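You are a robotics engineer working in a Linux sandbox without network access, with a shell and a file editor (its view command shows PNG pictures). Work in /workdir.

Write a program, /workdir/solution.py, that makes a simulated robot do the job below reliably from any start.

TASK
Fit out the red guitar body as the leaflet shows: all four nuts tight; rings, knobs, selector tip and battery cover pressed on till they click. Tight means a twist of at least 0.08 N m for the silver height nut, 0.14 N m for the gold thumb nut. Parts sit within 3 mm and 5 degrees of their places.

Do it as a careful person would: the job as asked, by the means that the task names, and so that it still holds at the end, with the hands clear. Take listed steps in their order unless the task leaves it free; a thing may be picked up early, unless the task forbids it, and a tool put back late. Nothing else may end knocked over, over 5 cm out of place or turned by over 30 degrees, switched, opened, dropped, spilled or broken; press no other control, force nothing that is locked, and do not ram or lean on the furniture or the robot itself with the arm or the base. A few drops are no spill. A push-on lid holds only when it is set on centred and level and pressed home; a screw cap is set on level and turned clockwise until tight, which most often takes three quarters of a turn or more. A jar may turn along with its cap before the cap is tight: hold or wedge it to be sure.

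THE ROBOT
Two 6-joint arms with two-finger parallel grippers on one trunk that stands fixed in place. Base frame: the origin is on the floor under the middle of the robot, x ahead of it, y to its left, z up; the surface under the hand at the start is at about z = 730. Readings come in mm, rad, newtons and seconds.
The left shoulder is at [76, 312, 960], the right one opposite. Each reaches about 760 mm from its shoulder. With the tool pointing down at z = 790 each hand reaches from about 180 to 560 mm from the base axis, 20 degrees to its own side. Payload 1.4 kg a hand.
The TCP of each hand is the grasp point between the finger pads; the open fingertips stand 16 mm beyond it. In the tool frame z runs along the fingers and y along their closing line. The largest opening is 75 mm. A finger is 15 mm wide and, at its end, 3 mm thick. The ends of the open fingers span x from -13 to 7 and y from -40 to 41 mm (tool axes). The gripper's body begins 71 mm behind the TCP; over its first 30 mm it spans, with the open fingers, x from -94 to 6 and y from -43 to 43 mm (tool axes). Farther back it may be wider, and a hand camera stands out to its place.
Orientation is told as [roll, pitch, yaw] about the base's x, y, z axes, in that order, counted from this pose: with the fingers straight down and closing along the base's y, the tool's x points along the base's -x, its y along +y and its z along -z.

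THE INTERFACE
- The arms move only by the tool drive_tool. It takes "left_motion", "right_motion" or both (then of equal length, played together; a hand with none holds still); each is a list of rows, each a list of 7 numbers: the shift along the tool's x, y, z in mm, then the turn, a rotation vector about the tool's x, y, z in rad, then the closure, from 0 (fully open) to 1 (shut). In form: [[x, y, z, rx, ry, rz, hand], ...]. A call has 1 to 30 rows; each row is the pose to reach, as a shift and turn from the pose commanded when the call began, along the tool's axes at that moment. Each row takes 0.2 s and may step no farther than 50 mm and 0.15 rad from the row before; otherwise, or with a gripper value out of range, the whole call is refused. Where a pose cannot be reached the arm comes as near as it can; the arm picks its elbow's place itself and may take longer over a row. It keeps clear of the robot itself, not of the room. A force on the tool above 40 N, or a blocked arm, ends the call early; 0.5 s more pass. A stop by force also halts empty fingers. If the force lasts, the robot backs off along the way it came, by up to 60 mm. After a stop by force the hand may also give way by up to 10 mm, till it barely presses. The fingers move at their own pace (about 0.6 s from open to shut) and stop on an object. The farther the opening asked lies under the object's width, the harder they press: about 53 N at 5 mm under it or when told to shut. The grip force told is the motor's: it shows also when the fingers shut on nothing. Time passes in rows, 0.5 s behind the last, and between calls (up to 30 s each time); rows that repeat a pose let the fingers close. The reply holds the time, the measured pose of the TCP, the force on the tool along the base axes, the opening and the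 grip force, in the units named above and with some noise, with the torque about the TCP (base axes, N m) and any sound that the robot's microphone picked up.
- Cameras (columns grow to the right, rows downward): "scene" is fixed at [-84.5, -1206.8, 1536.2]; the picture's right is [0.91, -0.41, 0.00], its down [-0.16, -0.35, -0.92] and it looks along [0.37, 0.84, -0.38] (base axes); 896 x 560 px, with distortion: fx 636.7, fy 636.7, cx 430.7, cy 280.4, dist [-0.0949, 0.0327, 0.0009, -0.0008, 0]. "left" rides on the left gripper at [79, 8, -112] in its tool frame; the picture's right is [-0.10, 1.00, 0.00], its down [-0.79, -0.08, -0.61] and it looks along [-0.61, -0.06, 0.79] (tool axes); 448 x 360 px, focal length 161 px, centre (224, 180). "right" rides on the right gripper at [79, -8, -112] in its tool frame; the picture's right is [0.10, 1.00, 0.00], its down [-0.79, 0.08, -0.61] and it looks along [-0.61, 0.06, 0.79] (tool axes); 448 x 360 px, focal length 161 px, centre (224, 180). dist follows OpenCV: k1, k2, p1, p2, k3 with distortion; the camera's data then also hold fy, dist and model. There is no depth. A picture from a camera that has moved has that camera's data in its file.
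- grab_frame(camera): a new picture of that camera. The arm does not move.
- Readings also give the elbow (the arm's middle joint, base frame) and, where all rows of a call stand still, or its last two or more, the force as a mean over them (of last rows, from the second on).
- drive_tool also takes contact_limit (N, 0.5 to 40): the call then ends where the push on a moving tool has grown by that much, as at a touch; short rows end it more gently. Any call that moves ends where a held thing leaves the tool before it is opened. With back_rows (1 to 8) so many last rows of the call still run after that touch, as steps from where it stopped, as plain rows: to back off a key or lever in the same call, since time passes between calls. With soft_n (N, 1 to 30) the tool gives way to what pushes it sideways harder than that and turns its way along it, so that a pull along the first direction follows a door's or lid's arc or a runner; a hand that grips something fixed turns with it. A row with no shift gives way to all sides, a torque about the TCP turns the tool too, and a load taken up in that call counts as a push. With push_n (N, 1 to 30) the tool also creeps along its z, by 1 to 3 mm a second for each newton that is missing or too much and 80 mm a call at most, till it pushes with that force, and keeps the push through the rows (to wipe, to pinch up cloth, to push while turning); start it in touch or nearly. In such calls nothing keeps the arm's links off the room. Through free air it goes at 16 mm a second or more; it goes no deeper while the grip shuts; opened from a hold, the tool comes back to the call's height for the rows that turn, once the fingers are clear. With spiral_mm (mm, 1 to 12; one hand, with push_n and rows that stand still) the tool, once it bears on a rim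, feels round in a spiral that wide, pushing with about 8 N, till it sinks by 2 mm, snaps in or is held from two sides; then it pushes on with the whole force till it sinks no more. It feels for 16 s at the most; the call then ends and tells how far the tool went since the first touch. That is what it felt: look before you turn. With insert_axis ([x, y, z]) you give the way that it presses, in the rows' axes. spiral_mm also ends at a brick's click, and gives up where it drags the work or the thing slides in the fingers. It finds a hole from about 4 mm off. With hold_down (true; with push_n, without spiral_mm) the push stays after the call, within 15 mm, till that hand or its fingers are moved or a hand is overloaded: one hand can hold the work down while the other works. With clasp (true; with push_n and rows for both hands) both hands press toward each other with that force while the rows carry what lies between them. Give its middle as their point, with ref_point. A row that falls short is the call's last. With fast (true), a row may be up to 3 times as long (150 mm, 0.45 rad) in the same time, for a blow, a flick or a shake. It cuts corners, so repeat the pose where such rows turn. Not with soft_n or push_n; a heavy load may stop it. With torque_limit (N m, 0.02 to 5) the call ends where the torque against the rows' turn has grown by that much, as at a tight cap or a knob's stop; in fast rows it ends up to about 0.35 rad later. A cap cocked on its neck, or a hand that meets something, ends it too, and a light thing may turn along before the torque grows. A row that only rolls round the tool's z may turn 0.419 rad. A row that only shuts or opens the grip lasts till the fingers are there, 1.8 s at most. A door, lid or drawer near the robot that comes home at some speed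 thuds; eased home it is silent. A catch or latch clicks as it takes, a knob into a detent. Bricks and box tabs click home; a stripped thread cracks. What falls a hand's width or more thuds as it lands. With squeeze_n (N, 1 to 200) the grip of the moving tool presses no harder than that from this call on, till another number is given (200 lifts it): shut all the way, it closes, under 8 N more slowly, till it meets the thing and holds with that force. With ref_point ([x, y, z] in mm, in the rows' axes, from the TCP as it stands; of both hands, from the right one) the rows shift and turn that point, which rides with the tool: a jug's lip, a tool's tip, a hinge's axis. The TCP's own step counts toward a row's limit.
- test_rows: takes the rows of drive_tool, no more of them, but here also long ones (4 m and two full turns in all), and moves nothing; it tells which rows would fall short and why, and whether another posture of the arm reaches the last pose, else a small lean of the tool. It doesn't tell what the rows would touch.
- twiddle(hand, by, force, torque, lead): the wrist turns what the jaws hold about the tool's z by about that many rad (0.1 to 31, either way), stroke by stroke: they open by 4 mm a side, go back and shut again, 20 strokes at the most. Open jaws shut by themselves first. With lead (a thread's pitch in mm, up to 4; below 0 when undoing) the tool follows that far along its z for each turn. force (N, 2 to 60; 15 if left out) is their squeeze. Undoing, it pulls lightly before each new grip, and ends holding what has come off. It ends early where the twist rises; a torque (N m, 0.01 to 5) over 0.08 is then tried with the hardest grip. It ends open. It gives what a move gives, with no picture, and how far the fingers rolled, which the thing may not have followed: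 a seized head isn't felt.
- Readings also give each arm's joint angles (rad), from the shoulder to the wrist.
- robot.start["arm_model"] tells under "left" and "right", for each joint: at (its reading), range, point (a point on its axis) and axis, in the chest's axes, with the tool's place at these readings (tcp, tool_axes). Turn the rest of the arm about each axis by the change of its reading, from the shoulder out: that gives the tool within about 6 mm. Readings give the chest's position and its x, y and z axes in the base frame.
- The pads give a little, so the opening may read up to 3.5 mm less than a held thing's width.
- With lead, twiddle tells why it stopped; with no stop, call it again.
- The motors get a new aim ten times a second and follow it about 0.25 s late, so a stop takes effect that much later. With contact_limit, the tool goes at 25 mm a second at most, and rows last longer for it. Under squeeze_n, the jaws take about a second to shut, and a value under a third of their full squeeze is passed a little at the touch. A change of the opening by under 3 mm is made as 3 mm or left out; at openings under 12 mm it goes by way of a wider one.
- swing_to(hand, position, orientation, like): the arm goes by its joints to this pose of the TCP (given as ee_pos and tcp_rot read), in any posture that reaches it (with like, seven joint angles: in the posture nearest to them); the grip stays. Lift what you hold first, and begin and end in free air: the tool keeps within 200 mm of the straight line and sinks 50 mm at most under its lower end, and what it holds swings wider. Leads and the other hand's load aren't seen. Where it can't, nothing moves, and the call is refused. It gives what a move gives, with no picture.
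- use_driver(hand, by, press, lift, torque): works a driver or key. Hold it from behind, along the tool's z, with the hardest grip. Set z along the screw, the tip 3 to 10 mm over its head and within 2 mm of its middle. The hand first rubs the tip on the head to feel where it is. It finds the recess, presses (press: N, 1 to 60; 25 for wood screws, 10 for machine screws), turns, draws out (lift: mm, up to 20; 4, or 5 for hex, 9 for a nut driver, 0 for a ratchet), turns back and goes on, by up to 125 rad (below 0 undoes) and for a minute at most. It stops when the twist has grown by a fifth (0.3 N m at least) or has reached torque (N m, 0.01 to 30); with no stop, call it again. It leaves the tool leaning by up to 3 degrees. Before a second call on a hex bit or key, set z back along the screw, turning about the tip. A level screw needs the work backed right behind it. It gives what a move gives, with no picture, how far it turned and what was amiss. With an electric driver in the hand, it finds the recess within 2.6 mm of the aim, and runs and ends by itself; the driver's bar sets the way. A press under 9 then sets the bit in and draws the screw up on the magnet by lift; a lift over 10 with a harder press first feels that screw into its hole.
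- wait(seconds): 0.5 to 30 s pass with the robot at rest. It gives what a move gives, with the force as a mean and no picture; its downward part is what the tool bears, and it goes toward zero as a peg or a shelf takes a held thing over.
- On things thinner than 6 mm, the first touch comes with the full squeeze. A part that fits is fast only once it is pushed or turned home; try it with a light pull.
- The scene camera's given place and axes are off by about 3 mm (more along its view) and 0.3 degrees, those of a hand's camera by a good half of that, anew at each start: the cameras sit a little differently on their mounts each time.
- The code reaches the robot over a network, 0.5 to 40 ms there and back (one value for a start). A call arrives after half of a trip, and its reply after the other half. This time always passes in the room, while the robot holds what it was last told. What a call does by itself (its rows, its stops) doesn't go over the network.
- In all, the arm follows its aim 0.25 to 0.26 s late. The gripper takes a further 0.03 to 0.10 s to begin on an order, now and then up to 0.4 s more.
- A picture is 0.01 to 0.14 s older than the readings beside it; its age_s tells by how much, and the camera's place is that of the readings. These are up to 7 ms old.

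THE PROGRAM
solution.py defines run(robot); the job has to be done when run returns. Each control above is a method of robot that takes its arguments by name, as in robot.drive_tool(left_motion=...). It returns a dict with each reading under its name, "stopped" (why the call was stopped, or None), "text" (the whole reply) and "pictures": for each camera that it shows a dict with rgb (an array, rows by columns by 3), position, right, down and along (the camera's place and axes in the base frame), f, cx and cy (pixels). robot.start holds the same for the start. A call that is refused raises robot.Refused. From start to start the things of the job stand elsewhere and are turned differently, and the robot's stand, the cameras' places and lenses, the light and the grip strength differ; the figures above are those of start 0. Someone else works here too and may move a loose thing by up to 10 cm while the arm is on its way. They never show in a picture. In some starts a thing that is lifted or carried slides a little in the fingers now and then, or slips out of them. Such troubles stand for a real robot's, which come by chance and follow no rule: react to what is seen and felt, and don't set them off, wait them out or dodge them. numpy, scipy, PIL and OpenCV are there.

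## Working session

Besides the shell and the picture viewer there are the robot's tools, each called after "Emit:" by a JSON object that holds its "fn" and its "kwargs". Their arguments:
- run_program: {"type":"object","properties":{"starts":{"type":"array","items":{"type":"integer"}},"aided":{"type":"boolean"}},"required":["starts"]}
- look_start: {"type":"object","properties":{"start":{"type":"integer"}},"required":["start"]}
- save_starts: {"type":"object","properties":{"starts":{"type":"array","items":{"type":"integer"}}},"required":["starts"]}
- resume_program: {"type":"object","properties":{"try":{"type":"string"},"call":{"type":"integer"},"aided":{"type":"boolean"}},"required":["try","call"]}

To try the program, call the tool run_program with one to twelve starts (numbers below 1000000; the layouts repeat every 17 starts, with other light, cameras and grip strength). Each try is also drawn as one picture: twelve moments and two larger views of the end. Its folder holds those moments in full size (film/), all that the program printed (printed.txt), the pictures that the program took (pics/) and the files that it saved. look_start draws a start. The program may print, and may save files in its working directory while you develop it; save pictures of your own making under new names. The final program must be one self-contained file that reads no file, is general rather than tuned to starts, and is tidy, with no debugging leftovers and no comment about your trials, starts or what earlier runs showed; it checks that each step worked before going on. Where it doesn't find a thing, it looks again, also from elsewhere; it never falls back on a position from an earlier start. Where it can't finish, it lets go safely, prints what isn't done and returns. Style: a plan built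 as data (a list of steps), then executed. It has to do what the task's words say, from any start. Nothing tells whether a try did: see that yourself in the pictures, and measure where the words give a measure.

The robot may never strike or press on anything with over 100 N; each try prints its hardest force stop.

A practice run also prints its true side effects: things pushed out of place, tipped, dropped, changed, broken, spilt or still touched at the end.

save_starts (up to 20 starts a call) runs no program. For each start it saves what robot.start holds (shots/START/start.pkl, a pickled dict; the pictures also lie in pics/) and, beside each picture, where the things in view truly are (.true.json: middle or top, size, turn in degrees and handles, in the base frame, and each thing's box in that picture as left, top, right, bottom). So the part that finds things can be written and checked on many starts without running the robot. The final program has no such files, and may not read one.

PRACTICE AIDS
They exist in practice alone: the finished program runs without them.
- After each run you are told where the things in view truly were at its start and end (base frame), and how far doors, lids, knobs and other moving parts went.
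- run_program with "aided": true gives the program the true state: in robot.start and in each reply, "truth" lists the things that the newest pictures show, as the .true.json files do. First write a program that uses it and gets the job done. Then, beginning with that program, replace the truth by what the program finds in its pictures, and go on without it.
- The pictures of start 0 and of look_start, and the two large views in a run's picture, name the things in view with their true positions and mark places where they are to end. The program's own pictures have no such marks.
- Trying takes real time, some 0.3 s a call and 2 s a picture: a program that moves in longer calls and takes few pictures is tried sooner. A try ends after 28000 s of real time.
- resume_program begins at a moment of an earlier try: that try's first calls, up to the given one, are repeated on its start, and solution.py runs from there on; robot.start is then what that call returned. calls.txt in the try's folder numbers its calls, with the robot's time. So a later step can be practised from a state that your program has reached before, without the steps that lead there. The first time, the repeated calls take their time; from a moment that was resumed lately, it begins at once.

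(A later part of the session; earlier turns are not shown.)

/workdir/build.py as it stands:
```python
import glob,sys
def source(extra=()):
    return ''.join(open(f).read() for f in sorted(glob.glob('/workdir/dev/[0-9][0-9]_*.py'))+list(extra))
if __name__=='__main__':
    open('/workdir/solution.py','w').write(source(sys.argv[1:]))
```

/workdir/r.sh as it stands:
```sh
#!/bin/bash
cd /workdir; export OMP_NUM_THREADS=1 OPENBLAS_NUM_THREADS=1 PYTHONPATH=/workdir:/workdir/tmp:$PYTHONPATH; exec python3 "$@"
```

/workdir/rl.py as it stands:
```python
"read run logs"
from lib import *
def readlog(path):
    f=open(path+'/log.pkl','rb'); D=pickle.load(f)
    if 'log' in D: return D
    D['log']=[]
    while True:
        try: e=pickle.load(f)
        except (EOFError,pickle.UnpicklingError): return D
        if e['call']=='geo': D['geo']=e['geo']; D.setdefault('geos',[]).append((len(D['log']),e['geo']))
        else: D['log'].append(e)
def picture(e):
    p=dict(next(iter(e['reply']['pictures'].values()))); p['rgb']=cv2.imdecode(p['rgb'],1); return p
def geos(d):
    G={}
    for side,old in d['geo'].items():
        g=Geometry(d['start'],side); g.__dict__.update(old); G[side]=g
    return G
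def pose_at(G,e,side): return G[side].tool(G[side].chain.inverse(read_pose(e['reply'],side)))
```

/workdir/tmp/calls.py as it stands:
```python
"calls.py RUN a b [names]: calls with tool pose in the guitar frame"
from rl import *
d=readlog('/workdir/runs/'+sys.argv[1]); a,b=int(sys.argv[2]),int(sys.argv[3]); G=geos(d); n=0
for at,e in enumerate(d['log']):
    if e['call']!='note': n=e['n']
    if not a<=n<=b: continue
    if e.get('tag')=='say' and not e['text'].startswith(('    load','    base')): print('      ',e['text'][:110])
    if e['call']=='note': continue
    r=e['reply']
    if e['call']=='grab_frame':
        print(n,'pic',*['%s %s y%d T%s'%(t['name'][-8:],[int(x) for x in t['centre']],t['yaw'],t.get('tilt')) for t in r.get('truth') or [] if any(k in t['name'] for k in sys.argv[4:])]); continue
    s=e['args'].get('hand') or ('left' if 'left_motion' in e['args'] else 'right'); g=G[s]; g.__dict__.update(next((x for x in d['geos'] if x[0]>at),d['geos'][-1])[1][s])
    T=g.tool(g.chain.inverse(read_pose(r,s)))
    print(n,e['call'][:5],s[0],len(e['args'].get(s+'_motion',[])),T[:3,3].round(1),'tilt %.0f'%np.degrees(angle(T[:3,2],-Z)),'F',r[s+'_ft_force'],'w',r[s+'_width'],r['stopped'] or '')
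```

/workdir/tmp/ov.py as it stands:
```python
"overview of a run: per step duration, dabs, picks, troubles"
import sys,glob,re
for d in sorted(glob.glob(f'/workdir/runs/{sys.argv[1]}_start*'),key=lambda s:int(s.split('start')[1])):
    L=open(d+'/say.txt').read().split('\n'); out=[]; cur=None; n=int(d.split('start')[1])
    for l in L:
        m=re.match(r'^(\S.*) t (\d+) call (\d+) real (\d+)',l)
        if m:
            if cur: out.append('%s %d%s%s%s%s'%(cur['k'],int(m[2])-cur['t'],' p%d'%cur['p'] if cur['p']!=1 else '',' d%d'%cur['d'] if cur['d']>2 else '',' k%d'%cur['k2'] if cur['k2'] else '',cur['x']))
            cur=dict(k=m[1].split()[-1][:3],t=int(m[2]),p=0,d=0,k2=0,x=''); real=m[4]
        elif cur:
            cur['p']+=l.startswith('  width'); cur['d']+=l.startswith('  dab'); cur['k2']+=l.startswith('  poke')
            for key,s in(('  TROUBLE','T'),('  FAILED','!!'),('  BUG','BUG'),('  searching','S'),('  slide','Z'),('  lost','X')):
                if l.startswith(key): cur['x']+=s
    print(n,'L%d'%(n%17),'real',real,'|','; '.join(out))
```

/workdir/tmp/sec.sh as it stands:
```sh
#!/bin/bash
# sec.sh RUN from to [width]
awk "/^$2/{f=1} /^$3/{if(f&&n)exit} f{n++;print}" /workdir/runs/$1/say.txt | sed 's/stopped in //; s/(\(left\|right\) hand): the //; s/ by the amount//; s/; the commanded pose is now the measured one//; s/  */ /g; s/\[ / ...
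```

Emit:
{"fn": "run_program", "kwargs": {"starts": [204,205,206,207,209,212,213,215,216,217,218,220], "aided": true}}

```text
start 204: the program ran to its end; ended at 2906 s after 1313 calls; force stops 0; side effects: none; picture: runs/036_start204/film.png
truly, at the start (base frame, mm): black guitar pickup middle [332.0, 353.0, 755.0], turned -177.0 degrees; silver guitar pickup middle [409.0, 438.0, 743.0], turned 92.0 degrees; silver guitar bridge middle [599.0, 220.0, 747.0], turned -90.0 degrees; gold tailpiece middle [346.0, -18.0, 748.0], turned -7.0 degrees; silver control plate middle [375.0, -382.0, 758.0], turned 134.0 degrees; pickup selector middle [353.0, -203.0, 763.0], turned -30.0 degrees; blue preamp battery middle [486.0, -418.0, 750.0], turned -76.0 degrees; cream pickup ring middle [628.0, 413.0, 746.0], turned 149.0 degrees; cream pickup ring middle [658.0, 287.0, 747.0], turned 76.0 degrees; silver height nut middle [518.0, 433.0, 734.0], turned 175.0 degrees; gold thumb nut middle [522.0, 346.0, 748.0], turned -32.0 degrees; silver height nut middle [387.0, 263.0, 746.0], turned -177.0 degrees; gold thumb nut middle [351.0, 221.0, 748.0], turned 82.0 degrees; black control knob middle [541.0, -206.0, 750.0], turned 105.0 degrees; black control knob middle [637.0, -293.0, 750.0], turned -141.0 degrees; orange selector tip middle [439.0, -293.0, 748.0], turned 162.0 degrees
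truly, at the end (base frame, mm): black guitar pickup middle [515.0, -56.0, 777.0], turned 89.0 degrees; silver guitar pickup middle [517.0, 19.0, 777.0], turned 90.0 degrees; silver guitar bridge middle [518.0, 70.0, 793.0], turned -91.0 degrees; gold tailpiece middle [519.0, 117.0, 787.0], turned 88.0 degrees; pickup selector middle [437.0, -73.0, 783.0], turned -16.0 degrees; blue preamp battery middle [605.0, 78.0, 764.0], turned -91.0 degrees; cream pickup ring middle [517.0, 19.0, 782.0], turned 91.0 degrees; cream pickup ring middle [516.0, -57.0, 782.0], turned 89.0 degrees; silver height nut middle [555.0, 69.0, 784.0], turned 168.0 degrees; gold thumb nut middle [560.0, 116.0, 800.0], turned -80.0 degrees; orange selector tip middle [437.0, -73.0, 801.0], turned 126.0 degrees; black battery cover middle [606.0, 77.0, 783.0], turned 89.0 degrees
The guitar is fitted out.

start 205: the program ran to its end; ended at 4148 s after 1787 calls; force stops 0; side effects: none; picture: runs/036_start205/film.png
truly, at the start (base frame, mm): black guitar pickup middle [387.0, 88.0, 755.0], turned -69.0 degrees; silver guitar pickup middle [536.0, 245.0, 755.0], turned -90.0 degrees; silver guitar bridge middle [472.0, 364.0, 747.0], turned -13.0 degrees; gold tailpiece middle [467.0, 236.0, 748.0], turned -173.0 degrees; silver control plate middle [650.0, -394.0, 758.0], turned 47.0 degrees; pickup selector middle [724.0, -306.0, 751.0], turned 132.0 degrees; blue preamp battery middle [564.0, -319.0, 750.0], turned -15.0 degrees; cream pickup ring middle [716.0, 362.0, 743.0], turned 112.0 degrees; cream pickup ring middle [649.0, 245.0, 746.0], turned -90.0 degrees; silver height nut middle [619.0, 326.0, 746.0], turned 2.0 degrees; gold thumb nut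 middle [371.0, 172.0, 741.0], turned -163.0 degrees; silver height nut middle [371.0, 250.0, 734.0], turned -74.0 degrees; gold thumb nut middle [403.0, 323.0, 748.0], turned -104.0 degrees; black control knob middle [396.0, -443.0, 750.0], turned 161.0 degrees; black control knob middle [400.0, -129.0, 750.0], turned 28.0 degrees; orange selector tip middle [349.0, -351.0, 736.0], turned 113.0 degrees
truly, at the end (base frame, mm): black guitar pickup middle [565.0, -105.0, 777.0], turned -90.0 degrees; silver guitar pickup middle [566.0, -30.0, 777.0], turned -91.0 degrees; silver guitar bridge middle [568.0, 23.0, 793.0], turned -91.0 degrees; gold tailpiece middle [568.0, 69.0, 787.0], turned -91.0 degrees; silver control plate middle [483.0, 36.0, 780.0], turned -91.0 degrees; pickup selector middle [487.0, -123.0, 783.0], turned 157.0 degrees; blue preamp battery middle [656.0, 29.0, 764.0], turned -91.0 degrees; cream pickup ring middle [566.0, -29.0, 782.0], turned 89.0 degrees; cream pickup ring middle [566.0, -105.0, 782.0], turned -90.0 degrees; silver height nut middle [604.0, 22.0, 784.0], turned -25.0 degrees; gold thumb nut middle [526.0, 69.0, 800.0], turned 88.0 degrees; silver height nut middle [530.0, 22.0, 784.0], turned 19.0 degrees; gold thumb nut middle [608.0, 69.0, 800.0], turned 174.0 degrees; black control knob middle [483.0, 8.0, 793.0], turned -147.0 degrees; black control knob middle [484.0, 64.0, 793.0], turned 30.0 degrees; orange selector tip middle [487.0, -123.0, 801.0], turned 166.0 degrees
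The guitar is fitted out.

start 206: the program ran to its end; ended at 3921 s after 1729 calls; force stops 0; side effects: none; picture: runs/036_start206/film.png
truly, at the start (base frame, mm): black guitar pickup middle [544.0, 452.0, 755.0], turned 59.0 degrees; silver guitar pickup middle [455.0, 427.0, 755.0], turned -26.0 degrees; silver guitar bridge middle [677.0, 251.0, 747.0], turned -69.0 degrees; gold tailpiece middle [536.0, 272.0, 748.0], turned -90.0 degrees; silver control plate middle [713.0, -279.0, 755.0], turned -177.0 degrees; pickup selector middle [516.0, -334.0, 763.0], turned 160.0 degrees; blue preamp battery middle [371.0, -173.0, 746.0], turned -112.0 degrees; cream pickup ring middle [644.0, 447.0, 746.0], turned -153.0 degrees; cream pickup ring middle [604.0, 339.0, 746.0], turned -103.0 degrees; silver height nut middle [359.0, 433.0, 734.0], turned 29.0 degrees; gold thumb nut middle [368.0, 176.0, 740.0], turned 86.0 degrees; silver height nut middle [453.0, 307.0, 746.0], turned -113.0 degrees; gold thumb nut middle [366.0, 339.0, 740.0], turned -86.0 degrees; black control knob middle [402.0, 113.0, 750.0], turned 131.0 degrees; black control knob middle [547.0, -238.0, 750.0], turned -28.0 degrees; orange selector tip middle [430.0, -206.0, 748.0], turned 58.0 degrees
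truly, at the end (base frame, mm): black guitar pickup middle [566.0, -7.0, 777.0], turned 88.0 degrees; silver guitar pickup middle [568.0, 68.0, 777.0], turned -92.0 degrees; silver guitar bridge middle [571.0, 119.0, 793.0], turned -91.0 degrees; gold tailpiece middle [571.0, 167.0, 787.0], turned -92.0 degrees; silver control plate middle [487.0, 138.0, 780.0], turned -92.0 degrees; pickup selector middle [487.0, -24.0, 783.0], turned 165.0 degrees; cream pickup ring middle [569.0, 68.0, 782.0], turned -92.0 degrees; cream pickup ring middle [566.0, -8.0, 782.0], turned -92.0 degrees; silver height nut middle [533.0, 120.0, 784.0], turned 112.0 degrees; gold thumb nut middle [531.0, 167.0, 800.0], turned -45.0 degrees; silver height nut middle [607.0, 118.0, 784.0], turned -133.0 degrees; gold thumb nut middle [613.0, 164.0, 800.0], turned 0.0 degrees; black control knob middle [488.0, 166.0, 793.0], turned 10.0 degrees; black control knob middle [486.0, 110.0, 793.0], turned -180.0 degrees; black battery cover middle [659.0, 125.0, 783.0], turned 88.0 degrees
The guitar is fitted out.

start 207: the program ran to its end; ended at 3264 s after 1461 calls; force stops 0; side effects: none; picture: runs/036_start207/film.png
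truly, at the start (base frame, mm): black guitar pickup middle [508.0, 421.0, 754.0], turned 25.0 degrees; silver guitar pickup middle [495.0, 287.0, 755.0], turned 170.0 degrees; silver guitar bridge middle [599.0, 220.0, 747.0], turned -90.0 degrees; gold tailpiece middle [332.0, 183.0, 748.0], turned -161.0 degrees; silver control plate middle [680.0, -288.0, 754.0], turned -25.0 degrees; pickup selector middle [554.0, -284.0, 763.0], turned 1.0 degrees; blue preamp battery middle [617.0, -225.0, 750.0], turned -49.0 degrees; cream pickup ring middle [667.0, 384.0, 745.0], turned -115.0 degrees; cream pickup ring middle [599.0, 295.0, 746.0], turned -90.0 degrees; silver height nut middle [383.0, 403.0, 746.0], turned -70.0 degrees; gold thumb nut middle [314.0, 267.0, 740.0], turned -84.0 degrees; silver height nut middle [368.0, 296.0, 746.0], turned 31.0 degrees; gold thumb nut middle [435.0, 240.0, 748.0], turned 96.0 degrees; black control knob middle [499.0, -212.0, 750.0], turned -70.0 degrees; black control knob middle [339.0, -291.0, 750.0], turned -179.0 degrees; orange selector tip middle [604.0, -388.0, 748.0], turned -28.0 degrees
truly, at the end (base frame, mm): black guitar pickup middle [515.0, -55.0, 777.0], turned 90.0 degrees; silver guitar pickup middle [517.0, 21.0, 777.0], turned 90.0 degrees; silver guitar bridge middle [518.0, 72.0, 793.0], turned -91.0 degrees; gold tailpiece middle [517.0, 119.0, 787.0], turned -92.0 degrees; blue preamp battery middle [604.0, 81.0, 764.0], turned -91.0 degrees; cream pickup ring middle [516.0, 21.0, 782.0], turned -91.0 degrees; cream pickup ring middle [516.0, -55.0, 782.0], turned -90.0 degrees; silver height nut middle [554.0, 72.0, 784.0], turned 14.0 degrees; gold thumb nut middle [558.0, 119.0, 800.0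], turned -90.0 degrees; black battery cover middle [605.0, 80.0, 783.0], turned -90.0 degrees
The guitar is fitted out.

start 209: the program ran to its end; ended at 3473 s after 1561 calls; force stops 0; side effects: none; picture: runs/036_start209/film.png
truly, at the start (base frame, mm): black guitar pickup middle [455.0, 432.0, 751.0], turned 158.0 degrees; silver guitar pickup middle [562.0, 293.0, 755.0], turned -88.0 degrees; silver guitar bridge middle [599.0, 220.0, 747.0], turned -90.0 degrees; gold tailpiece middle [420.0, 211.0, 748.0], turned 71.0 degrees; silver control plate middle [639.0, -251.0, 758.0], turned 17.0 degrees; pickup selector middle [627.0, -418.0, 763.0], turned -157.0 degrees; blue preamp battery middle [373.0, -375.0, 750.0], turned 53.0 degrees; cream pickup ring middle [605.0, 425.0, 743.0], turned -82.0 degrees; cream pickup ring middle [678.0, 293.0, 747.0], turned -61.0 degrees; silver height nut middle [395.0, 269.0, 746.0], turned -89.0 degrees; gold thumb nut middle [311.0, 209.0, 736.0], turned -11.0 degrees; silver height nut middle [347.0, 280.0, 746.0], turned -33.0 degrees; gold thumb nut middle [313.0, 353.0, 740.0], turned -74.0 degrees; black control knob middle [428.0, -230.0, 750.0], turned -136.0 degrees; black control knob middle [437.0, -330.0, 750.0], turned -24.0 degrees; orange selector tip middle [482.0, -375.0, 748.0], turned 75.0 degrees
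truly, at the end (base frame, mm): black guitar pickup middle [516.0, -56.0, 777.0], turned -90.0 degrees; silver guitar pickup middle [517.0, 21.0, 777.0], turned -90.0 degrees; silver guitar bridge middle [519.0, 71.0, 793.0], turned -90.0 degrees; gold tailpiece middle [518.0, 119.0, 787.0], turned 88.0 degrees; silver control plate middle [434.0, 85.0, 780.0], turned -91.0 degrees; pickup selector middle [437.0, -74.0, 783.0], turned -126.0 degrees; blue preamp battery middle [606.0, 80.0, 764.0], turned -90.0 degrees; cream pickup ring middle [517.0, -56.0, 782.0], turned -90.0 degrees; cream pickup ring middle [517.0, 20.0, 782.0], turned -90.0 degrees; silver height nut middle [481.0, 72.0, 784.0], turned -81.0 degrees; gold thumb nut middle [559.0, 118.0, 800.0], turned -59.0 degrees; silver height nut middle [555.0, 71.0, 784.0], turned -47.0 degrees; gold thumb nut middle [477.0, 119.0, 800.0], turned 44.0 degrees; black control knob middle [434.0, 57.0, 793.0], turned -100.0 degrees; black control knob middle [434.0, 113.0, 793.0], turned 27.0 degrees; orange selector tip middle [437.0, -74.0, 801.0], turned -155.0 degrees
The guitar is fitted out.

start 212: the program ran to its end; ended at 3738 s after 1607 calls; force stops 0; side effects: none; picture: runs/036_start212/film.png
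truly, at the start (base frame, mm): black guitar pickup middle [520.0, 479.0, 751.0], turned 122.0 degrees; silver guitar pickup middle [536.0, 345.0, 755.0], turned -90.0 degrees; silver guitar bridge middle [649.0, 270.0, 747.0], turned -90.0 degrees; gold tailpiece middle [441.0, 244.0, 748.0], turned -86.0 degrees; silver control plate middle [687.0, -295.0, 758.0], turned -122.0 degrees; pickup selector middle [399.0, -171.0, 763.0], turned -154.0 degrees; blue preamp battery middle [394.0, -302.0, 750.0], turned -24.0 degrees; cream pickup ring middle [682.0, 462.0, 746.0], turned -57.0 degrees; cream pickup ring middle [436.0, 399.0, 746.0], turned -9.0 degrees; silver height nut middle [441.0, 285.0, 746.0], turned -158.0 degrees; gold thumb nut middle [369.0, 331.0, 736.0], turned 30.0 degrees; silver height nut middle [374.0, 443.0, 740.0], turned 30.0 degrees; gold thumb nut middle [362.0, 214.0, 736.0], turned 178.0 degrees; black control knob middle [469.0, -355.0, 750.0], turned 3.0 degrees; black control knob middle [730.0, -198.0, 738.0], turned -89.0 degrees; orange selector tip middle [568.0, -284.0, 748.0], turned 152.0 degrees
truly, at the end (base frame, mm): black guitar pickup middle [567.0, -8.0, 777.0], turned 89.0 degrees; silver guitar pickup middle [568.0, 68.0, 777.0], turned -91.0 degrees; silver guitar bridge middle [571.0, 119.0, 793.0], turned -91.0 degrees; gold tailpiece middle [571.0, 166.0, 787.0], turned -92.0 degrees; silver control plate middle [487.0, 135.0, 780.0], turned -91.0 degrees; pickup selector middle [487.0, -25.0, 783.0], turned -140.0 degrees; cream pickup ring middle [569.0, 68.0, 782.0], turned -91.0 degrees; cream pickup ring middle [567.0, -8.0, 782.0], turned -90.0 degrees; silver height nut middle [533.0, 120.0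, 784.0], turned 29.0 degrees; gold thumb nut middle [612.0, 165.0, 800.0], turned 106.0 degrees; silver height nut middle [607.0, 118.0, 784.0], turned -74.0 degrees; gold thumb nut middle [530.0, 167.0, 800.0], turned -149.0 degrees; black control knob middle [486.0, 107.0, 793.0], turned 55.0 degrees; black control knob middle [487.0, 163.0, 793.0], turned 176.0 degrees; orange selector tip middle [487.0, -25.0, 801.0], turned 172.0 degrees; black battery cover middle [658.0, 126.0, 783.0], turned -91.0 degrees
The guitar is fitted out.

start 213: the program ran to its end; ended at 2850 s after 1280 calls; force stops 0; side effects: none; picture: runs/036_start213/film.png
truly, at the start (base frame, mm): black guitar pickup middle [436.0, 425.0, 755.0], turned -90.0 degrees; silver guitar pickup middle [439.0, 356.0, 755.0], turned -123.0 degrees; silver guitar bridge middle [505.0, 451.0, 747.0], turned -16.0 degrees; gold tailpiece middle [295.0, 455.0, 748.0], turned 21.0 degrees; silver control plate middle [615.0, -261.0, 754.0], turned 120.0 degrees; pickup selector middle [579.0, -341.0, 763.0], turned 171.0 degrees; blue preamp battery middle [455.0, -304.0, 750.0], turned 83.0 degrees; cream pickup ring middle [629.0, 475.0, 742.0], turned -103.0 degrees; cream pickup ring middle [604.0, 371.0, 747.0], turned -128.0 degrees; silver height nut middle [282.0, 169.0, 746.0], turned -36.0 degrees; gold thumb nut middle [263.0, 77.0, 740.0], turned -82.0 degrees; silver height nut middle [435.0, 273.0, 746.0], turned -15.0 degrees; black control knob middle [337.0, -161.0, 750.0], turned 9.0 degrees; black control knob middle [492.0, -206.0, 750.0], turned 88.0 degrees; orange selector tip middle [455.0, -225.0, 748.0], turned 124.0 degrees; black battery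 cover middle [405.0, -381.0, 748.0], turned 8.0 degrees
truly, at the end (base frame, mm): black guitar pickup middle [465.0, -2.0, 777.0], turned -90.0 degrees; silver guitar pickup middle [466.0, 73.0, 777.0], turned -90.0 degrees; silver guitar bridge middle [466.0, 124.0, 793.0], turned -90.0 degrees; gold tailpiece middle [466.0, 172.0, 787.0], turned 90.0 degrees; silver control plate middle [673.0, -229.0, 745.0], turned 92.0 degrees; cream pickup ring middle [466.0, 73.0, 782.0], turned -90.0 degrees; cream pickup ring middle [465.0, -3.0, 782.0], turned -90.0 degrees; silver height nut middle [503.0, 124.0, 784.0], turned -174.0 degrees; gold thumb nut middle [508.0, 171.0, 800.0], turned 28.0 degrees; silver height nut middle [429.0, 124.0, 784.0], turned 148.0 degrees; gold thumb nut middle [426.0, 171.0, 800.0], turned 59.0 degrees; black control knob middle [337.0, -161.0, 750.0], turned 9.0 degrees; black control knob middle [492.0, -206.0, 750.0], turned 88.0 degrees; black battery cover middle [554.0, 132.0, 783.0], turned 89.0 degrees
FAILED control plate
The guitar is fitted out.

start 215: the program ran to its end; ended at 3835 s after 1712 calls; force stops 0; side effects: none; picture: runs/036_start215/film.png
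truly, at the start (base frame, mm): black guitar pickup middle [458.0, 269.0, 755.0], turned 174.0 degrees; silver guitar pickup middle [370.0, 135.0, 752.0], turned 17.0 degrees; silver guitar bridge middle [676.0, 155.0, 747.0], turned 69.0 degrees; gold tailpiece middle [530.0, 240.0, 748.0], turned 167.0 degrees; silver control plate middle [638.0, -480.0, 758.0], turned -21.0 degrees; pickup selector middle [400.0, -130.0, 763.0], turned 88.0 degrees; blue preamp battery middle [375.0, -276.0, 748.0], turned -150.0 degrees; cream pickup ring middle [440.0, 377.0, 743.0], turned 54.0 degrees; cream pickup ring middle [674.0, 231.0, 746.0], turned -80.0 degrees; silver height nut middle [537.0, 153.0, 746.0], turned -133.0 degrees; gold thumb nut middle [363.0, -41.0, 736.0], turned -118.0 degrees; silver height nut middle [394.0, 287.0, 746.0], turned -134.0 degrees; gold thumb nut middle [361.0, 58.0, 736.0], turned 95.0 degrees; black control knob middle [404.0, -62.0, 750.0], turned -98.0 degrees; black control knob middle [406.0, -358.0, 750.0], turned 82.0 degrees; orange selector tip middle [560.0, -319.0, 748.0], turned 75.0 degrees
truly, at the end (base frame, mm): black guitar pickup middle [565.0, -108.0, 777.0], turned -90.0 degrees; silver guitar pickup middle [565.0, -31.0, 777.0], turned 90.0 degrees; silver guitar bridge middle [564.0, 21.0, 793.0], turned 90.0 degrees; gold tailpiece middle [565.0, 68.0, 787.0], turned 91.0 degrees; silver control plate middle [481.0, 34.0, 780.0], turned -90.0 degrees; pickup selector middle [486.0, -125.0, 783.0], turned 79.0 degrees; blue preamp battery middle [652.0, 30.0, 764.0], turned -89.0 degrees; cream pickup ring middle [565.0, -107.0, 782.0], turned -90.0 degrees; cream pickup ring middle [565.0, -31.0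, 782.0], turned -91.0 degrees; gold thumb nut middle [523.0, 67.0, 800.0], turned -158.0 degrees; silver height nut middle [602.0, 20.0, 784.0], turned -161.0 degrees; gold thumb nut middle [605.0, 67.0, 800.0], turned 19.0 degrees; black control knob middle [481.0, 6.0, 793.0], turned -86.0 degrees; black control knob middle [481.0, 62.0, 793.0], turned 135.0 degrees; black battery cover middle [653.0, 29.0, 783.0], turned 90.0 degrees
The guitar is fitted out.

start 216: the program ran to its end; ended at 3271 s after 1437 calls; force stops 0; side effects: none; picture: runs/036_start216/film.png
truly, at the start (base frame, mm): black guitar pickup middle [288.0, 274.0, 755.0], turned -114.0 degrees; silver guitar pickup middle [455.0, 396.0, 755.0], turned -5.0 degrees; silver guitar bridge middle [565.0, 223.0, 747.0], turned -102.0 degrees; gold tailpiece middle [436.0, 222.0, 748.0], turned -90.0 degrees; silver control plate middle [437.0, -341.0, 758.0], turned 99.0 degrees; pickup selector middle [263.0, 16.0, 751.0], turned -22.0 degrees; blue preamp battery middle [288.0, -114.0, 750.0], turned 21.0 degrees; cream pickup ring middle [592.0, 433.0, 741.0], turned 89.0 degrees; cream pickup ring middle [573.0, 286.0, 746.0], turned 93.0 degrees; silver height nut middle [401.0, 388.0, 746.0], turned -109.0 degrees; gold thumb nut middle [330.0, 367.0, 748.0], turned -114.0 degrees; silver height nut middle [296.0, 433.0, 734.0], turned -65.0 degrees; gold thumb nut middle [475.0, 316.0, 748.0], turned -63.0 degrees; black control knob middle [297.0, -396.0, 750.0], turned -10.0 degrees; black control knob middle [576.0, -395.0, 750.0], turned 77.0 degrees; orange selector tip middle [382.0, -231.0, 748.0], turned -114.0 degrees
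truly, at the end (base frame, mm): black guitar pickup middle [465.0, -52.0, 777.0], turned 90.0 degrees; silver guitar pickup middle [465.0, 24.0, 777.0], turned -90.0 degrees; silver guitar bridge middle [465.0, 74.0, 793.0], turned -89.0 degrees; gold tailpiece middle [465.0, 121.0, 787.0], turned -91.0 degrees; silver control plate middle [382.0, 87.0, 780.0], turned -90.0 degrees; pickup selector middle [387.0, -70.0, 783.0], turned 0.0 degrees; cream pickup ring middle [465.0, -53.0, 782.0], turned 89.0 degrees; cream pickup ring middle [466.0, 23.0, 782.0], turned 90.0 degrees; silver height nut middle [503.0, 74.0, 784.0], turned 6.0 degrees; gold thumb nut middle [425.0, 122.0, 800.0], turned -72.0 degrees; silver height nut middle [429.0, 75.0, 784.0], turned -107.0 degrees; gold thumb nut middle [507.0, 121.0, 800.0], turned -140.0 degrees; black control knob middle [382.0, 115.0, 793.0], turned -162.0 degrees; black control knob middle [382.0, 59.0, 793.0], turned -89.0 degrees; orange selector tip middle [387.0, -70.0, 801.0], turned 23.0 degrees; black battery cover middle [554.0, 83.0, 783.0], turned 89.0 degrees
The guitar is fitted out.

start 217: the program ran to its end; ended at 2874 s after 1318 calls; force stops 0; side effects: none; picture: runs/036_start217/film.png
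truly, at the start (base frame, mm): black guitar pickup middle [407.0, 455.0, 755.0], turned -27.0 degrees; silver guitar pickup middle [336.0, 297.0, 755.0], turned -154.0 degrees; silver guitar bridge middle [549.0, 270.0, 747.0], turned -90.0 degrees; gold tailpiece middle [477.0, 319.0, 748.0], turned 2.0 degrees; silver control plate middle [548.0, -211.0, 758.0], turned 33.0 degrees; pickup selector middle [282.0, -68.0, 763.0], turned 88.0 degrees; blue preamp battery middle [500.0, -332.0, 750.0], turned 135.0 degrees; cream pickup ring middle [584.0, 449.0, 746.0], turned -72.0 degrees; cream pickup ring middle [558.0, 325.0, 746.0], turned -91.0 degrees; silver height nut middle [295.0, 385.0, 746.0], turned -59.0 degrees; gold thumb nut middle [292.0, 18.0, 748.0], turned -121.0 degrees; silver height nut middle [265.0, 176.0, 734.0], turned -67.0 degrees; gold thumb nut middle [276.0, 484.0, 736.0], turned -163.0 degrees; black control knob middle [283.0, -227.0, 750.0], turned -116.0 degrees; black control knob middle [340.0, -202.0, 750.0], turned -42.0 degrees; black battery cover middle [421.0, -356.0, 751.0], turned -100.0 degrees
truly, at the end (base frame, mm): black guitar pickup middle [465.0, -2.0, 777.0], turned -90.0 degrees; silver guitar pickup middle [465.0, 74.0, 777.0], turned -90.0 degrees; silver guitar bridge middle [465.0, 124.0, 793.0], turned -90.0 degrees; gold tailpiece middle [465.0, 172.0, 787.0], turned 90.0 degrees; silver control plate middle [382.0, 140.0, 780.0], turned -90.0 degrees; pickup selector middle [386.0, -20.0, 783.0], turned 75.0 degrees; cream pickup ring middle [465.0, 73.0, 782.0], turned -90.0 degrees; cream pickup ring middle [465.0, -3.0, 782.0], turned -90.0 degrees; silver height nut middle [503.0, 124.0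, 784.0], turned -108.0 degrees; gold thumb nut middle [507.0, 171.0, 800.0], turned 22.0 degrees; silver height nut middle [429.0, 124.0, 784.0], turned 132.0 degrees; gold thumb nut middle [425.0, 171.0, 800.0], turned 56.0 degrees; black control knob middle [382.0, 112.0, 793.0], turned -84.0 degrees; black control knob middle [382.0, 168.0, 793.0], turned 1.0 degrees; orange selector tip middle [386.0, -20.0, 801.0], turned -51.0 degrees; black battery cover middle [554.0, 133.0, 783.0], turned 89.0 degrees
The guitar is fitted out.

start 218: the program ran to its end; ended at 3322 s after 1452 calls; force stops 1, the hardest at 40 N; side effects: none; picture: runs/036_start218/film.png
truly, at the start (base frame, mm): black guitar pickup middle [396.0, 324.0, 755.0], turned 105.0 degrees; silver guitar pickup middle [490.0, 232.0, 755.0], turned -47.0 degrees; silver guitar bridge middle [287.0, 203.0, 747.0], turned -173.0 degrees; gold tailpiece middle [445.0, 148.0, 748.0], turned 85.0 degrees; silver control plate middle [374.0, -318.0, 758.0], turned -28.0 degrees; pickup selector middle [285.0, -347.0, 763.0], turned 62.0 degrees; blue preamp battery middle [620.0, -443.0, 744.0], turned -89.0 degrees; cream pickup ring middle [496.0, 319.0, 746.0], turned 89.0 degrees; cream pickup ring middle [608.0, 315.0, 746.0], turned 127.0 degrees; silver height nut middle [290.0, 331.0, 746.0], turned 71.0 degrees; gold thumb nut middle [573.0, 161.0, 748.0], turned 176.0 degrees; silver height nut middle [629.0, 208.0, 738.0], turned 29.0 degrees; gold thumb nut middle [270.0, 290.0, 740.0], turned -93.0 degrees; black control knob middle [606.0, -327.0, 750.0], turned 9.0 degrees; black control knob middle [476.0, -273.0, 750.0], turned -167.0 degrees;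 orange selector tip middle [425.0, -444.0, 748.0], turned -117.0 degrees
truly, at the end (base frame, mm): black guitar pickup middle [466.0, -105.0, 777.0], turned 88.0 degrees; silver guitar pickup middle [467.0, -28.0, 777.0], turned -91.0 degrees; silver guitar bridge middle [469.0, 22.0, 793.0], turned -90.0 degrees; gold tailpiece middle [469.0, 69.0, 787.0], turned 88.0 degrees; silver control plate middle [385.0, 36.0, 780.0], turned -91.0 degrees; pickup selector middle [387.0, -123.0, 783.0], turned 104.0 degrees; blue preamp battery middle [556.0, 30.0, 764.0], turned -91.0 degrees; cream pickup ring middle [466.0, -105.0, 782.0], turned 88.0 degrees; cream pickup ring middle [468.0, -29.0, 782.0], turned 89.0 degrees; silver height nut middle [506.0, 21.0, 784.0], turned 17.0 degrees; gold thumb nut middle [510.0, 68.0, 800.0], turned 91.0 degrees; silver height nut middle [432.0, 23.0, 784.0], turned 89.0 degrees; gold thumb nut middle [428.0, 70.0, 800.0], turned 28.0 degrees; black control knob middle [385.0, 64.0, 793.0], turned -171.0 degrees; black control knob middle [384.0, 8.0, 793.0], turned 29.0 degrees; black battery cover middle [557.0, 29.0, 783.0], turned 88.0 degrees
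The guitar is fitted out.

start 220: the program ran to its end; ended at 3472 s after 1512 calls; force stops 0; side effects: none; picture: runs/036_start220/film.png
truly, at the start (base frame, mm): black guitar pickup middle [414.0, 262.0, 755.0], turned -58.0 degrees; silver guitar pickup middle [436.0, 195.0, 755.0], turned -90.0 degrees; silver guitar bridge middle [549.0, 120.0, 747.0], turned -90.0 degrees; gold tailpiece middle [436.0, 122.0, 748.0], turned -90.0 degrees; silver control plate middle [506.0, -478.0, 758.0], turned -61.0 degrees; pickup selector middle [411.0, -570.0, 746.0], turned -59.0 degrees; blue preamp battery middle [525.0, -355.0, 750.0], turned 22.0 degrees; cream pickup ring middle [605.0, 330.0, 742.0], turned 78.0 degrees; cream pickup ring middle [598.0, 200.0, 746.0], turned -24.0 degrees; silver height nut middle [280.0, 334.0, 734.0], turned 75.0 degrees; gold thumb nut middle [346.0, 218.0, 748.0], turned -21.0 degrees; silver height nut middle [286.0, 115.0, 746.0], turned -169.0 degrees; gold thumb nut middle [284.0, -79.0, 748.0], turned 118.0 degrees; black control knob middle [425.0, -315.0, 750.0], turned -141.0 degrees; black control knob middle [269.0, -418.0, 738.0], turned 18.0 degrees; orange selector tip middle [469.0, -547.0, 736.0], turned -68.0 degrees
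truly, at the end (base frame, mm): black guitar pickup middle [465.0, -154.0, 777.0], turned 90.0 degrees; silver guitar pickup middle [465.0, -79.0, 777.0], turned -90.0 degrees; silver guitar bridge middle [466.0, -28.0, 793.0], turned -90.0 degrees; gold tailpiece middle [466.0, 20.0, 787.0], turned -91.0 degrees; silver control plate middle [381.0, -13.0, 780.0], turned -90.0 degrees; pickup selector middle [386.0, -172.0, 783.0], turned 47.0 degrees; blue preamp battery middle [553.0, -19.0, 764.0], turned -90.0 degrees; cream pickup ring middle [465.0, -154.0, 782.0], turned -90.0 degrees; cream pickup ring middle [465.0, -78.0, 782.0], turned -90.0 degrees; gold thumb nut middle [506.0, 20.0, 800.0], turned -57.0 degrees; silver height nut middle [428.0, -27.0, 784.0], turned 179.0 degrees; gold thumb nut middle [424.0, 20.0, 800.0], turned 108.0 degrees; black control knob middle [381.0, 15.0, 793.0], turned -97.0 degrees; black control knob middle [381.0, -41.0, 793.0], turned 173.0 degrees; orange selector tip middle [386.0, -172.0, 801.0], turned 152.0 degrees; black battery cover middle [553.0, -18.0, 783.0], turned 90.0 degrees
The guitar is fitted out.
```

```bash
cd /workdir; tail -3 tmp/net7.txt; ls -la data/net7.pkl; python3 tmp/ov.py 036 | cut -c1-260 | head -60
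```

```text
5000 943s loss 0.2242 up 0.122 
10000 1567s loss 0.1946 up 0.106 
15000 2563s loss 0.1813 up 0.076 
-rw-r--r-- 1 agent agent 395642 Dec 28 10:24 data/net7.pkl
204 L0 real 2137 | nut 458 d3; nut 347; tai 61; bri 108; nut 467; nut 394; pic 67; pic 102; rin 70; rin 62; bat 126 p2; sel 70; pla 70; cov 124 p2; tip 108 p2; kno 73; kno 65
205 L1 real 2807 | nut 673; nut 595 d4; tai 88; bri 65; nut 713 d8; nut 558 p2; pic 105 p2TX; pic 87; rin 187 p2; rin 124 p2; bat 144 p2; sel 71; pla 142 p2; cov 150 p2; tip 152 p3; kno 71; kno 85
206 L2 real 2821 | nut 544 d3; nut 437 d3; tai 56; bri 86; nut 602 p2 d3; nut 434 p2; pic 69; pic 95; rin 128 p2; rin 96 d3; bat 480 p2 d19; sel 55; pla 130 p2; cov 177 p2; tip 99 p2; kno 159 p3T; kno 111Z
207 L3 real 2388 | nut 475; nut 390; tai 86 p2TX; bri 43; nut 482; nut 484 p2 d5; pic 83; pic 145 p2; rin 107 p2; rin 56; bat 177 p3TX; sel 52; pla 133 p2; cov 124 p2; tip 170 p3; kno 62; kno 60
209 L5 real 2685 | nut 453; nut 524 p3 d3; tai 60; bri 47; nut 592 d13; nut 485 p2T; pic 59; pic 146 p2; rin 127 p2; rin 132 p2; bat 123 p2; sel 51; pla 125 p2; cov 129 p2; tip 153 p3; kno 51; kno 83 d3
212 L8 real 2883 | nut 774 p3; nut 422 d3; tai 62; bri 54; nut 567 d3; nut 381; pic 63; pic 151 p2; rin 140 p2; rin 64; bat 150 p2; sel 63; pla 137 p2; cov 148 p2; tip 148 p2; kno 145 d6; kno 129 p2
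213 L9 real 2245 | nut 368; nut 428 p2; tai 55; bri 48; nut 521 p3; nut 414; pic 45; pic 64; rin 114 p2; rin 67; bat 122 p2; sel 70; pla 194TXTTTTTTT!!; cov 100 p2; tip 95 p2; kno 0 p0; kno 7 p0
215 L11 real 2633 | nut 601; nut 465; tai 95; bri 82; nut 608 d3; nut 520 d3; pic 119 p2; pic 153 p2; rin 105; rin 146 p2; bat 198 p3; sel 51; pla 172 p2; cov 149 p2; tip 99 p2; kno 48; kno 91
216 L12 real 2307 | nut 454 d4; nut 403; tai 55; bri 71; nut 419; nut 413; pic 73; pic 154 p2; rin 160 p2; rin 56; bat 163 p2; sel 47; pla 133 p2; cov 166 p2; tip 203 p3; kno 94; kno 73
217 L13 real 2159 | nut 395; nut 368; tai 86; bri 41; nut 419; nut 389; pic 58; pic 54; rin 65; rin 58; bat 128 p2; sel 53; pla 197 p3; cov 127 p2; tip 172 p3; kno 47; kno 81
218 L14 real 2495 | nut 482 d4; nut 511 p2; tai 99 d3; bri 59; nut 436; nut 523 p3; pic 67; pic 107; rin 127; rin 105 p2; bat 160 p2; sel 59; pla 120 p2; cov 85; tip 99 p2; kno 78; kno 70
220 L16 real 2430 | nut 519 d4; nut 503 d3; tai 54; bri 50; nut 482; nut 453; pic 78; pic 148 p2; rin 117 p2; rin 125 p2; bat 142 p2; sel 112 p2; pla 141 p2; cov 59; tip 188 p3; kno 81; kno 81
```

```bash
cd /workdir; tmp/sec.sh 036_start213 "^control plate" "^battery cover" 220 | head -120
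```

```text
control plate t 2454 call 1085 real 1865 cpu 205
 seen [1.24] [0.73] [304.4 150.5 -25.4] T12 err [0. 1.6 -1.4] trueT 13
 plan 14.1 take 2.5 onward 3.0 stops 91
 seen [1.28, 0.68] [0.72, 0.77] [303.9 149.1 -23.9] T13 err [-0.5 0.2 0.1] trueT 13
 right tilt 40 final False opening 48 miss [-1. 0.2 -0.8]
 width 29.2 of 30.0
 load 0.69 found 56/54 value 0.17 gain 0.00 moved 1.2 err [-0.9 0.7 -0.1] trueT 13
 TROUBLE the arm was stopped on its way | row 6 held thing left the tool
 lost the load
 seen [0.26] [0.62] [270.3 207.4 -33.3] T69 err [-2.1 0.5 -0.3] trueT 68
 plan inf take inf onward 3.0 stops 0
 seen [0.25] [0.63] [270.3 208.2 -33.3] T69 err [-2.1 1.3 -0.3] trueT 68
 plan inf take inf onward 3.0 stops 0
 TROUBLE there is no room to take the control plate | 
 seen [0.26] [0.64] [271.5 207.3 -33.3] T69 err [-0.8 0.4 -0.3] trueT 68
 plan inf take inf onward 3.0 stops 0
 seen [0.3] [0.64] [272.1 207.7 -33.3] T69 err [-0.2 0.8 -0.3] trueT 68
 plan inf take inf onward 3.0 stops 0
 TROUBLE there is no room to take the control plate | 
 seen [0.21] [0.63] [271.5 207. -33.3] T69 err [-0.8 0.1 -0.3] trueT 68
 plan inf take inf onward 3.0 stops 0
 seen [0.29] [0.63] [271. 207.7 -33.3] T69 err [-1.3 0.8 -0.3] trueT 68
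 plan inf take inf onward 3.0 stops 0
 TROUBLE there is no room to take the control plate | 
 seen [0.21] [0.62] [271.6 207.1 -33.3] T69 err [-0.7 0.2 -0.3] trueT 68
 plan inf take inf onward 3.0 stops 0
 seen [0.4] [0.66] [271.4 207.9 -33.3] T69 err [-0.9 1. -0.3] trueT 68
 plan inf take inf onward 3.0 stops 0
 TROUBLE there is no room to take the control plate | 
 seen [0.46] [0.64] [271.8 207.1 -33.3] T69 err [-0.6 0.2 -0.3] trueT 68
 plan inf take inf onward 3.0 stops 0
 seen [0.36] [0.62] [271.2 207.9 -33.3] T69 err [-1.1 1. -0.3] trueT 68
 plan inf take inf onward 3.0 stops 0
 TROUBLE there is no room to take the control plate | 
 seen [0.27] [0.61] [272. 207.3 -33.3] T69 err [-0.3 0.4 -0.3] trueT 68
 plan inf take inf onward 3.0 stops 0
 seen [0.26] [0.63] [272.4 208. -33.3] T69 err [0. 1.1 -0.3] trueT 68
 plan inf take inf onward 3.0 stops 0
 TROUBLE there is no room to take the control plate | 
 seen [0.18] [0.62] [272.1 207.4 -33.3] T69 err [-0.2 0.5 -0.3] trueT 68
 plan inf take inf onward 3.0 stops 0
 seen [0.32] [0.63] [272.7 208.3 -33.3] T69 err [0.3 1.4 -0.3] trueT 68
 plan inf take inf onward 3.0 stops 0
 TROUBLE there is no room to take the control plate | 
 FAILED at step 6 of the leaflet, there is no room to take the control plate
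```

```bash
cd /workdir; ./r.sh tmp/calls.py 036_start213 1085 1102 2>&1 | cut -c1-260 | head -50; ls runs/036_start213 | head; ls runs/036_start213/film
```

```text
1085 pic
         inspect 0.89/0.90 found 81/82 like 1.42 off [ 0.2  0.3  0.2 -0.  -0.   0. ] true [ 64.3 -79.1   5. ] yaw -14
       control plate t 2454 call 1085 real 1865 cpu 205
1086 drive r 24 [265.3 135.   70.9] tilt 26 F [-3.3, -1.1, 0.1] w 75.0 
1087 drive r 1 [265.3 135.   70.9] tilt 26 F [-3.0, -0.7, -0.1] w 75.0 
1088 swing r 0 [265.  134.8  71. ] tilt 26 F [0.1, -0.4, -1.0] w 75.0 
1089 pic
         seen [1.24] [0.73] [304.4 150.5 -25.4] T12 err [ 0.   1.6 -1.4] trueT 13
           plan 14.1 take 2.5 onward 3.0 stops 91
1090 drive r 23 [298.2 145.2  29.3] tilt 40 F [-4.7, -1.3, 0.8] w 48.1 
1091 swing r 0 [297.7 145.5  29.1] tilt 40 F [-0.2, -0.4, -0.1] w 48.1 
1092 pic
         seen [1.28, 0.68] [0.72, 0.77] [303.9 149.1 -23.9] T13 err [-0.5  0.2  0.1] trueT 13
1093 drive r 16 [300.3 146.1   7.2] tilt 39 F [-1.4, -0.3, -0.2] w 48.1 
1094 drive r 14 [299.2 147.1 -14.6] tilt 40 F [1.8, 1.0, 0.5] w 48.1 
         right tilt 40 final False opening 48 miss [-1.   0.2 -0.8]
1095 drive r 1 [299.1 147.1 -14.6] tilt 40 F [4.8, 1.0, -0.2] w 29.2 
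         width 29.2 of 30.0
1096 drive r 7 [300.1 143.3  17. ] tilt 39 F [-0.6, -0.5, -4.9] w 29.2 
1097 pic
1098 drive r 24 [272.2 135.3  95.9] tilt 36 F [-2.8, -0.6, -0.9] w 0.0 stopped in row 6 (right hand): the held thing left the tool; the commanded pose is now the measured one
1099 swing r 0 [271.8 135.2  95.8] tilt 36 F [-0.8, -0.6, 0.1] w 0.0 
         TROUBLE the arm was stopped on its way | stopped in row 6 (right hand): the held thing left the tool; the co
1100 swing r 0 [271.3 135.2  96. ] tilt 36 F [-0.6, 0.2, 0.5] w 0.0 
         lost the load
1101 drive r 1 [271.2 135.1  96. ] tilt 36 F [-0.8, -0.4, 0.3] w 10.1 
1102 drive r 3 [271.4 135.9 102. ] tilt 36 F [-9.5, -1.8, -0.3] w 10.1 
calls.txt
film
film.png
log.pkl
pics
printed.txt
say.txt
solution.py
00_0s.png
01_50s.png
02_132s.png
03_225s.png
04_362s.png
05_723s.png
06_896s.png
07_1243s.png
08_1530s.png
09_1887s.png
10_2585s.png
11_2850s.png
```

```bash
cd /workdir; (python3 pack.py data/net7.pkl; ls -la data/*.py; cat pack.py; cat b.sh; cat r.sh) 2>&1 | head -70
```

```text
98857
-rw-r--r-- 1 agent agent 100429 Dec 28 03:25 data/w3.py
-rw-r--r-- 1 agent agent 100166 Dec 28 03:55 data/w34.py
-rw-r--r-- 1 agent agent  99946 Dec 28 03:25 data/w4.py
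-rw-r--r-- 1 agent agent 100168 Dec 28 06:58 data/w5.py
-rw-r--r-- 1 agent agent 100166 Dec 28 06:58 data/w_old.py
"pack.py NET.pkl -> dev/95_weights.py"
import pickle,sys,numpy as np,zlib,base64,textwrap
P=pickle.load(open(sys.argv[1],'rb')); out=b''
for W,b in zip(P[::2],P[1::2]):
    scale=(np.abs(W).max((0,1))/63+1e-6).astype('<f2')
    out+=scale.tobytes()+b.astype('<f2').tobytes()+np.clip((W/scale.astype(np.float32)).round(),-127,127).astype(np.int8).tobytes()
t=base64.b85encode(zlib.compress(out,9)).decode()
open('/workdir/dev/95_weights.py','w').write('\n\n# For each layer of the net: scales and biases (float16), then weights (int8); packed.\nNET_WEIGHTS = """\n'+'\n'.join(t[i:i+120] for i in range(0,len(t),120))+'\n"""\n')
print(len(t))
#!/bin/bash
cd /workdir && python3 build.py exp/rec.py exp/full.py ${1:+exp/$1.py} && python3 -c "exec(open('solution.py').read())"
#!/bin/bash
cd /workdir; export OMP_NUM_THREADS=1 OPENBLAS_NUM_THREADS=1 PYTHONPATH=/workdir:/workdir/tmp:$PYTHONPATH; exec python3 "$@"
```

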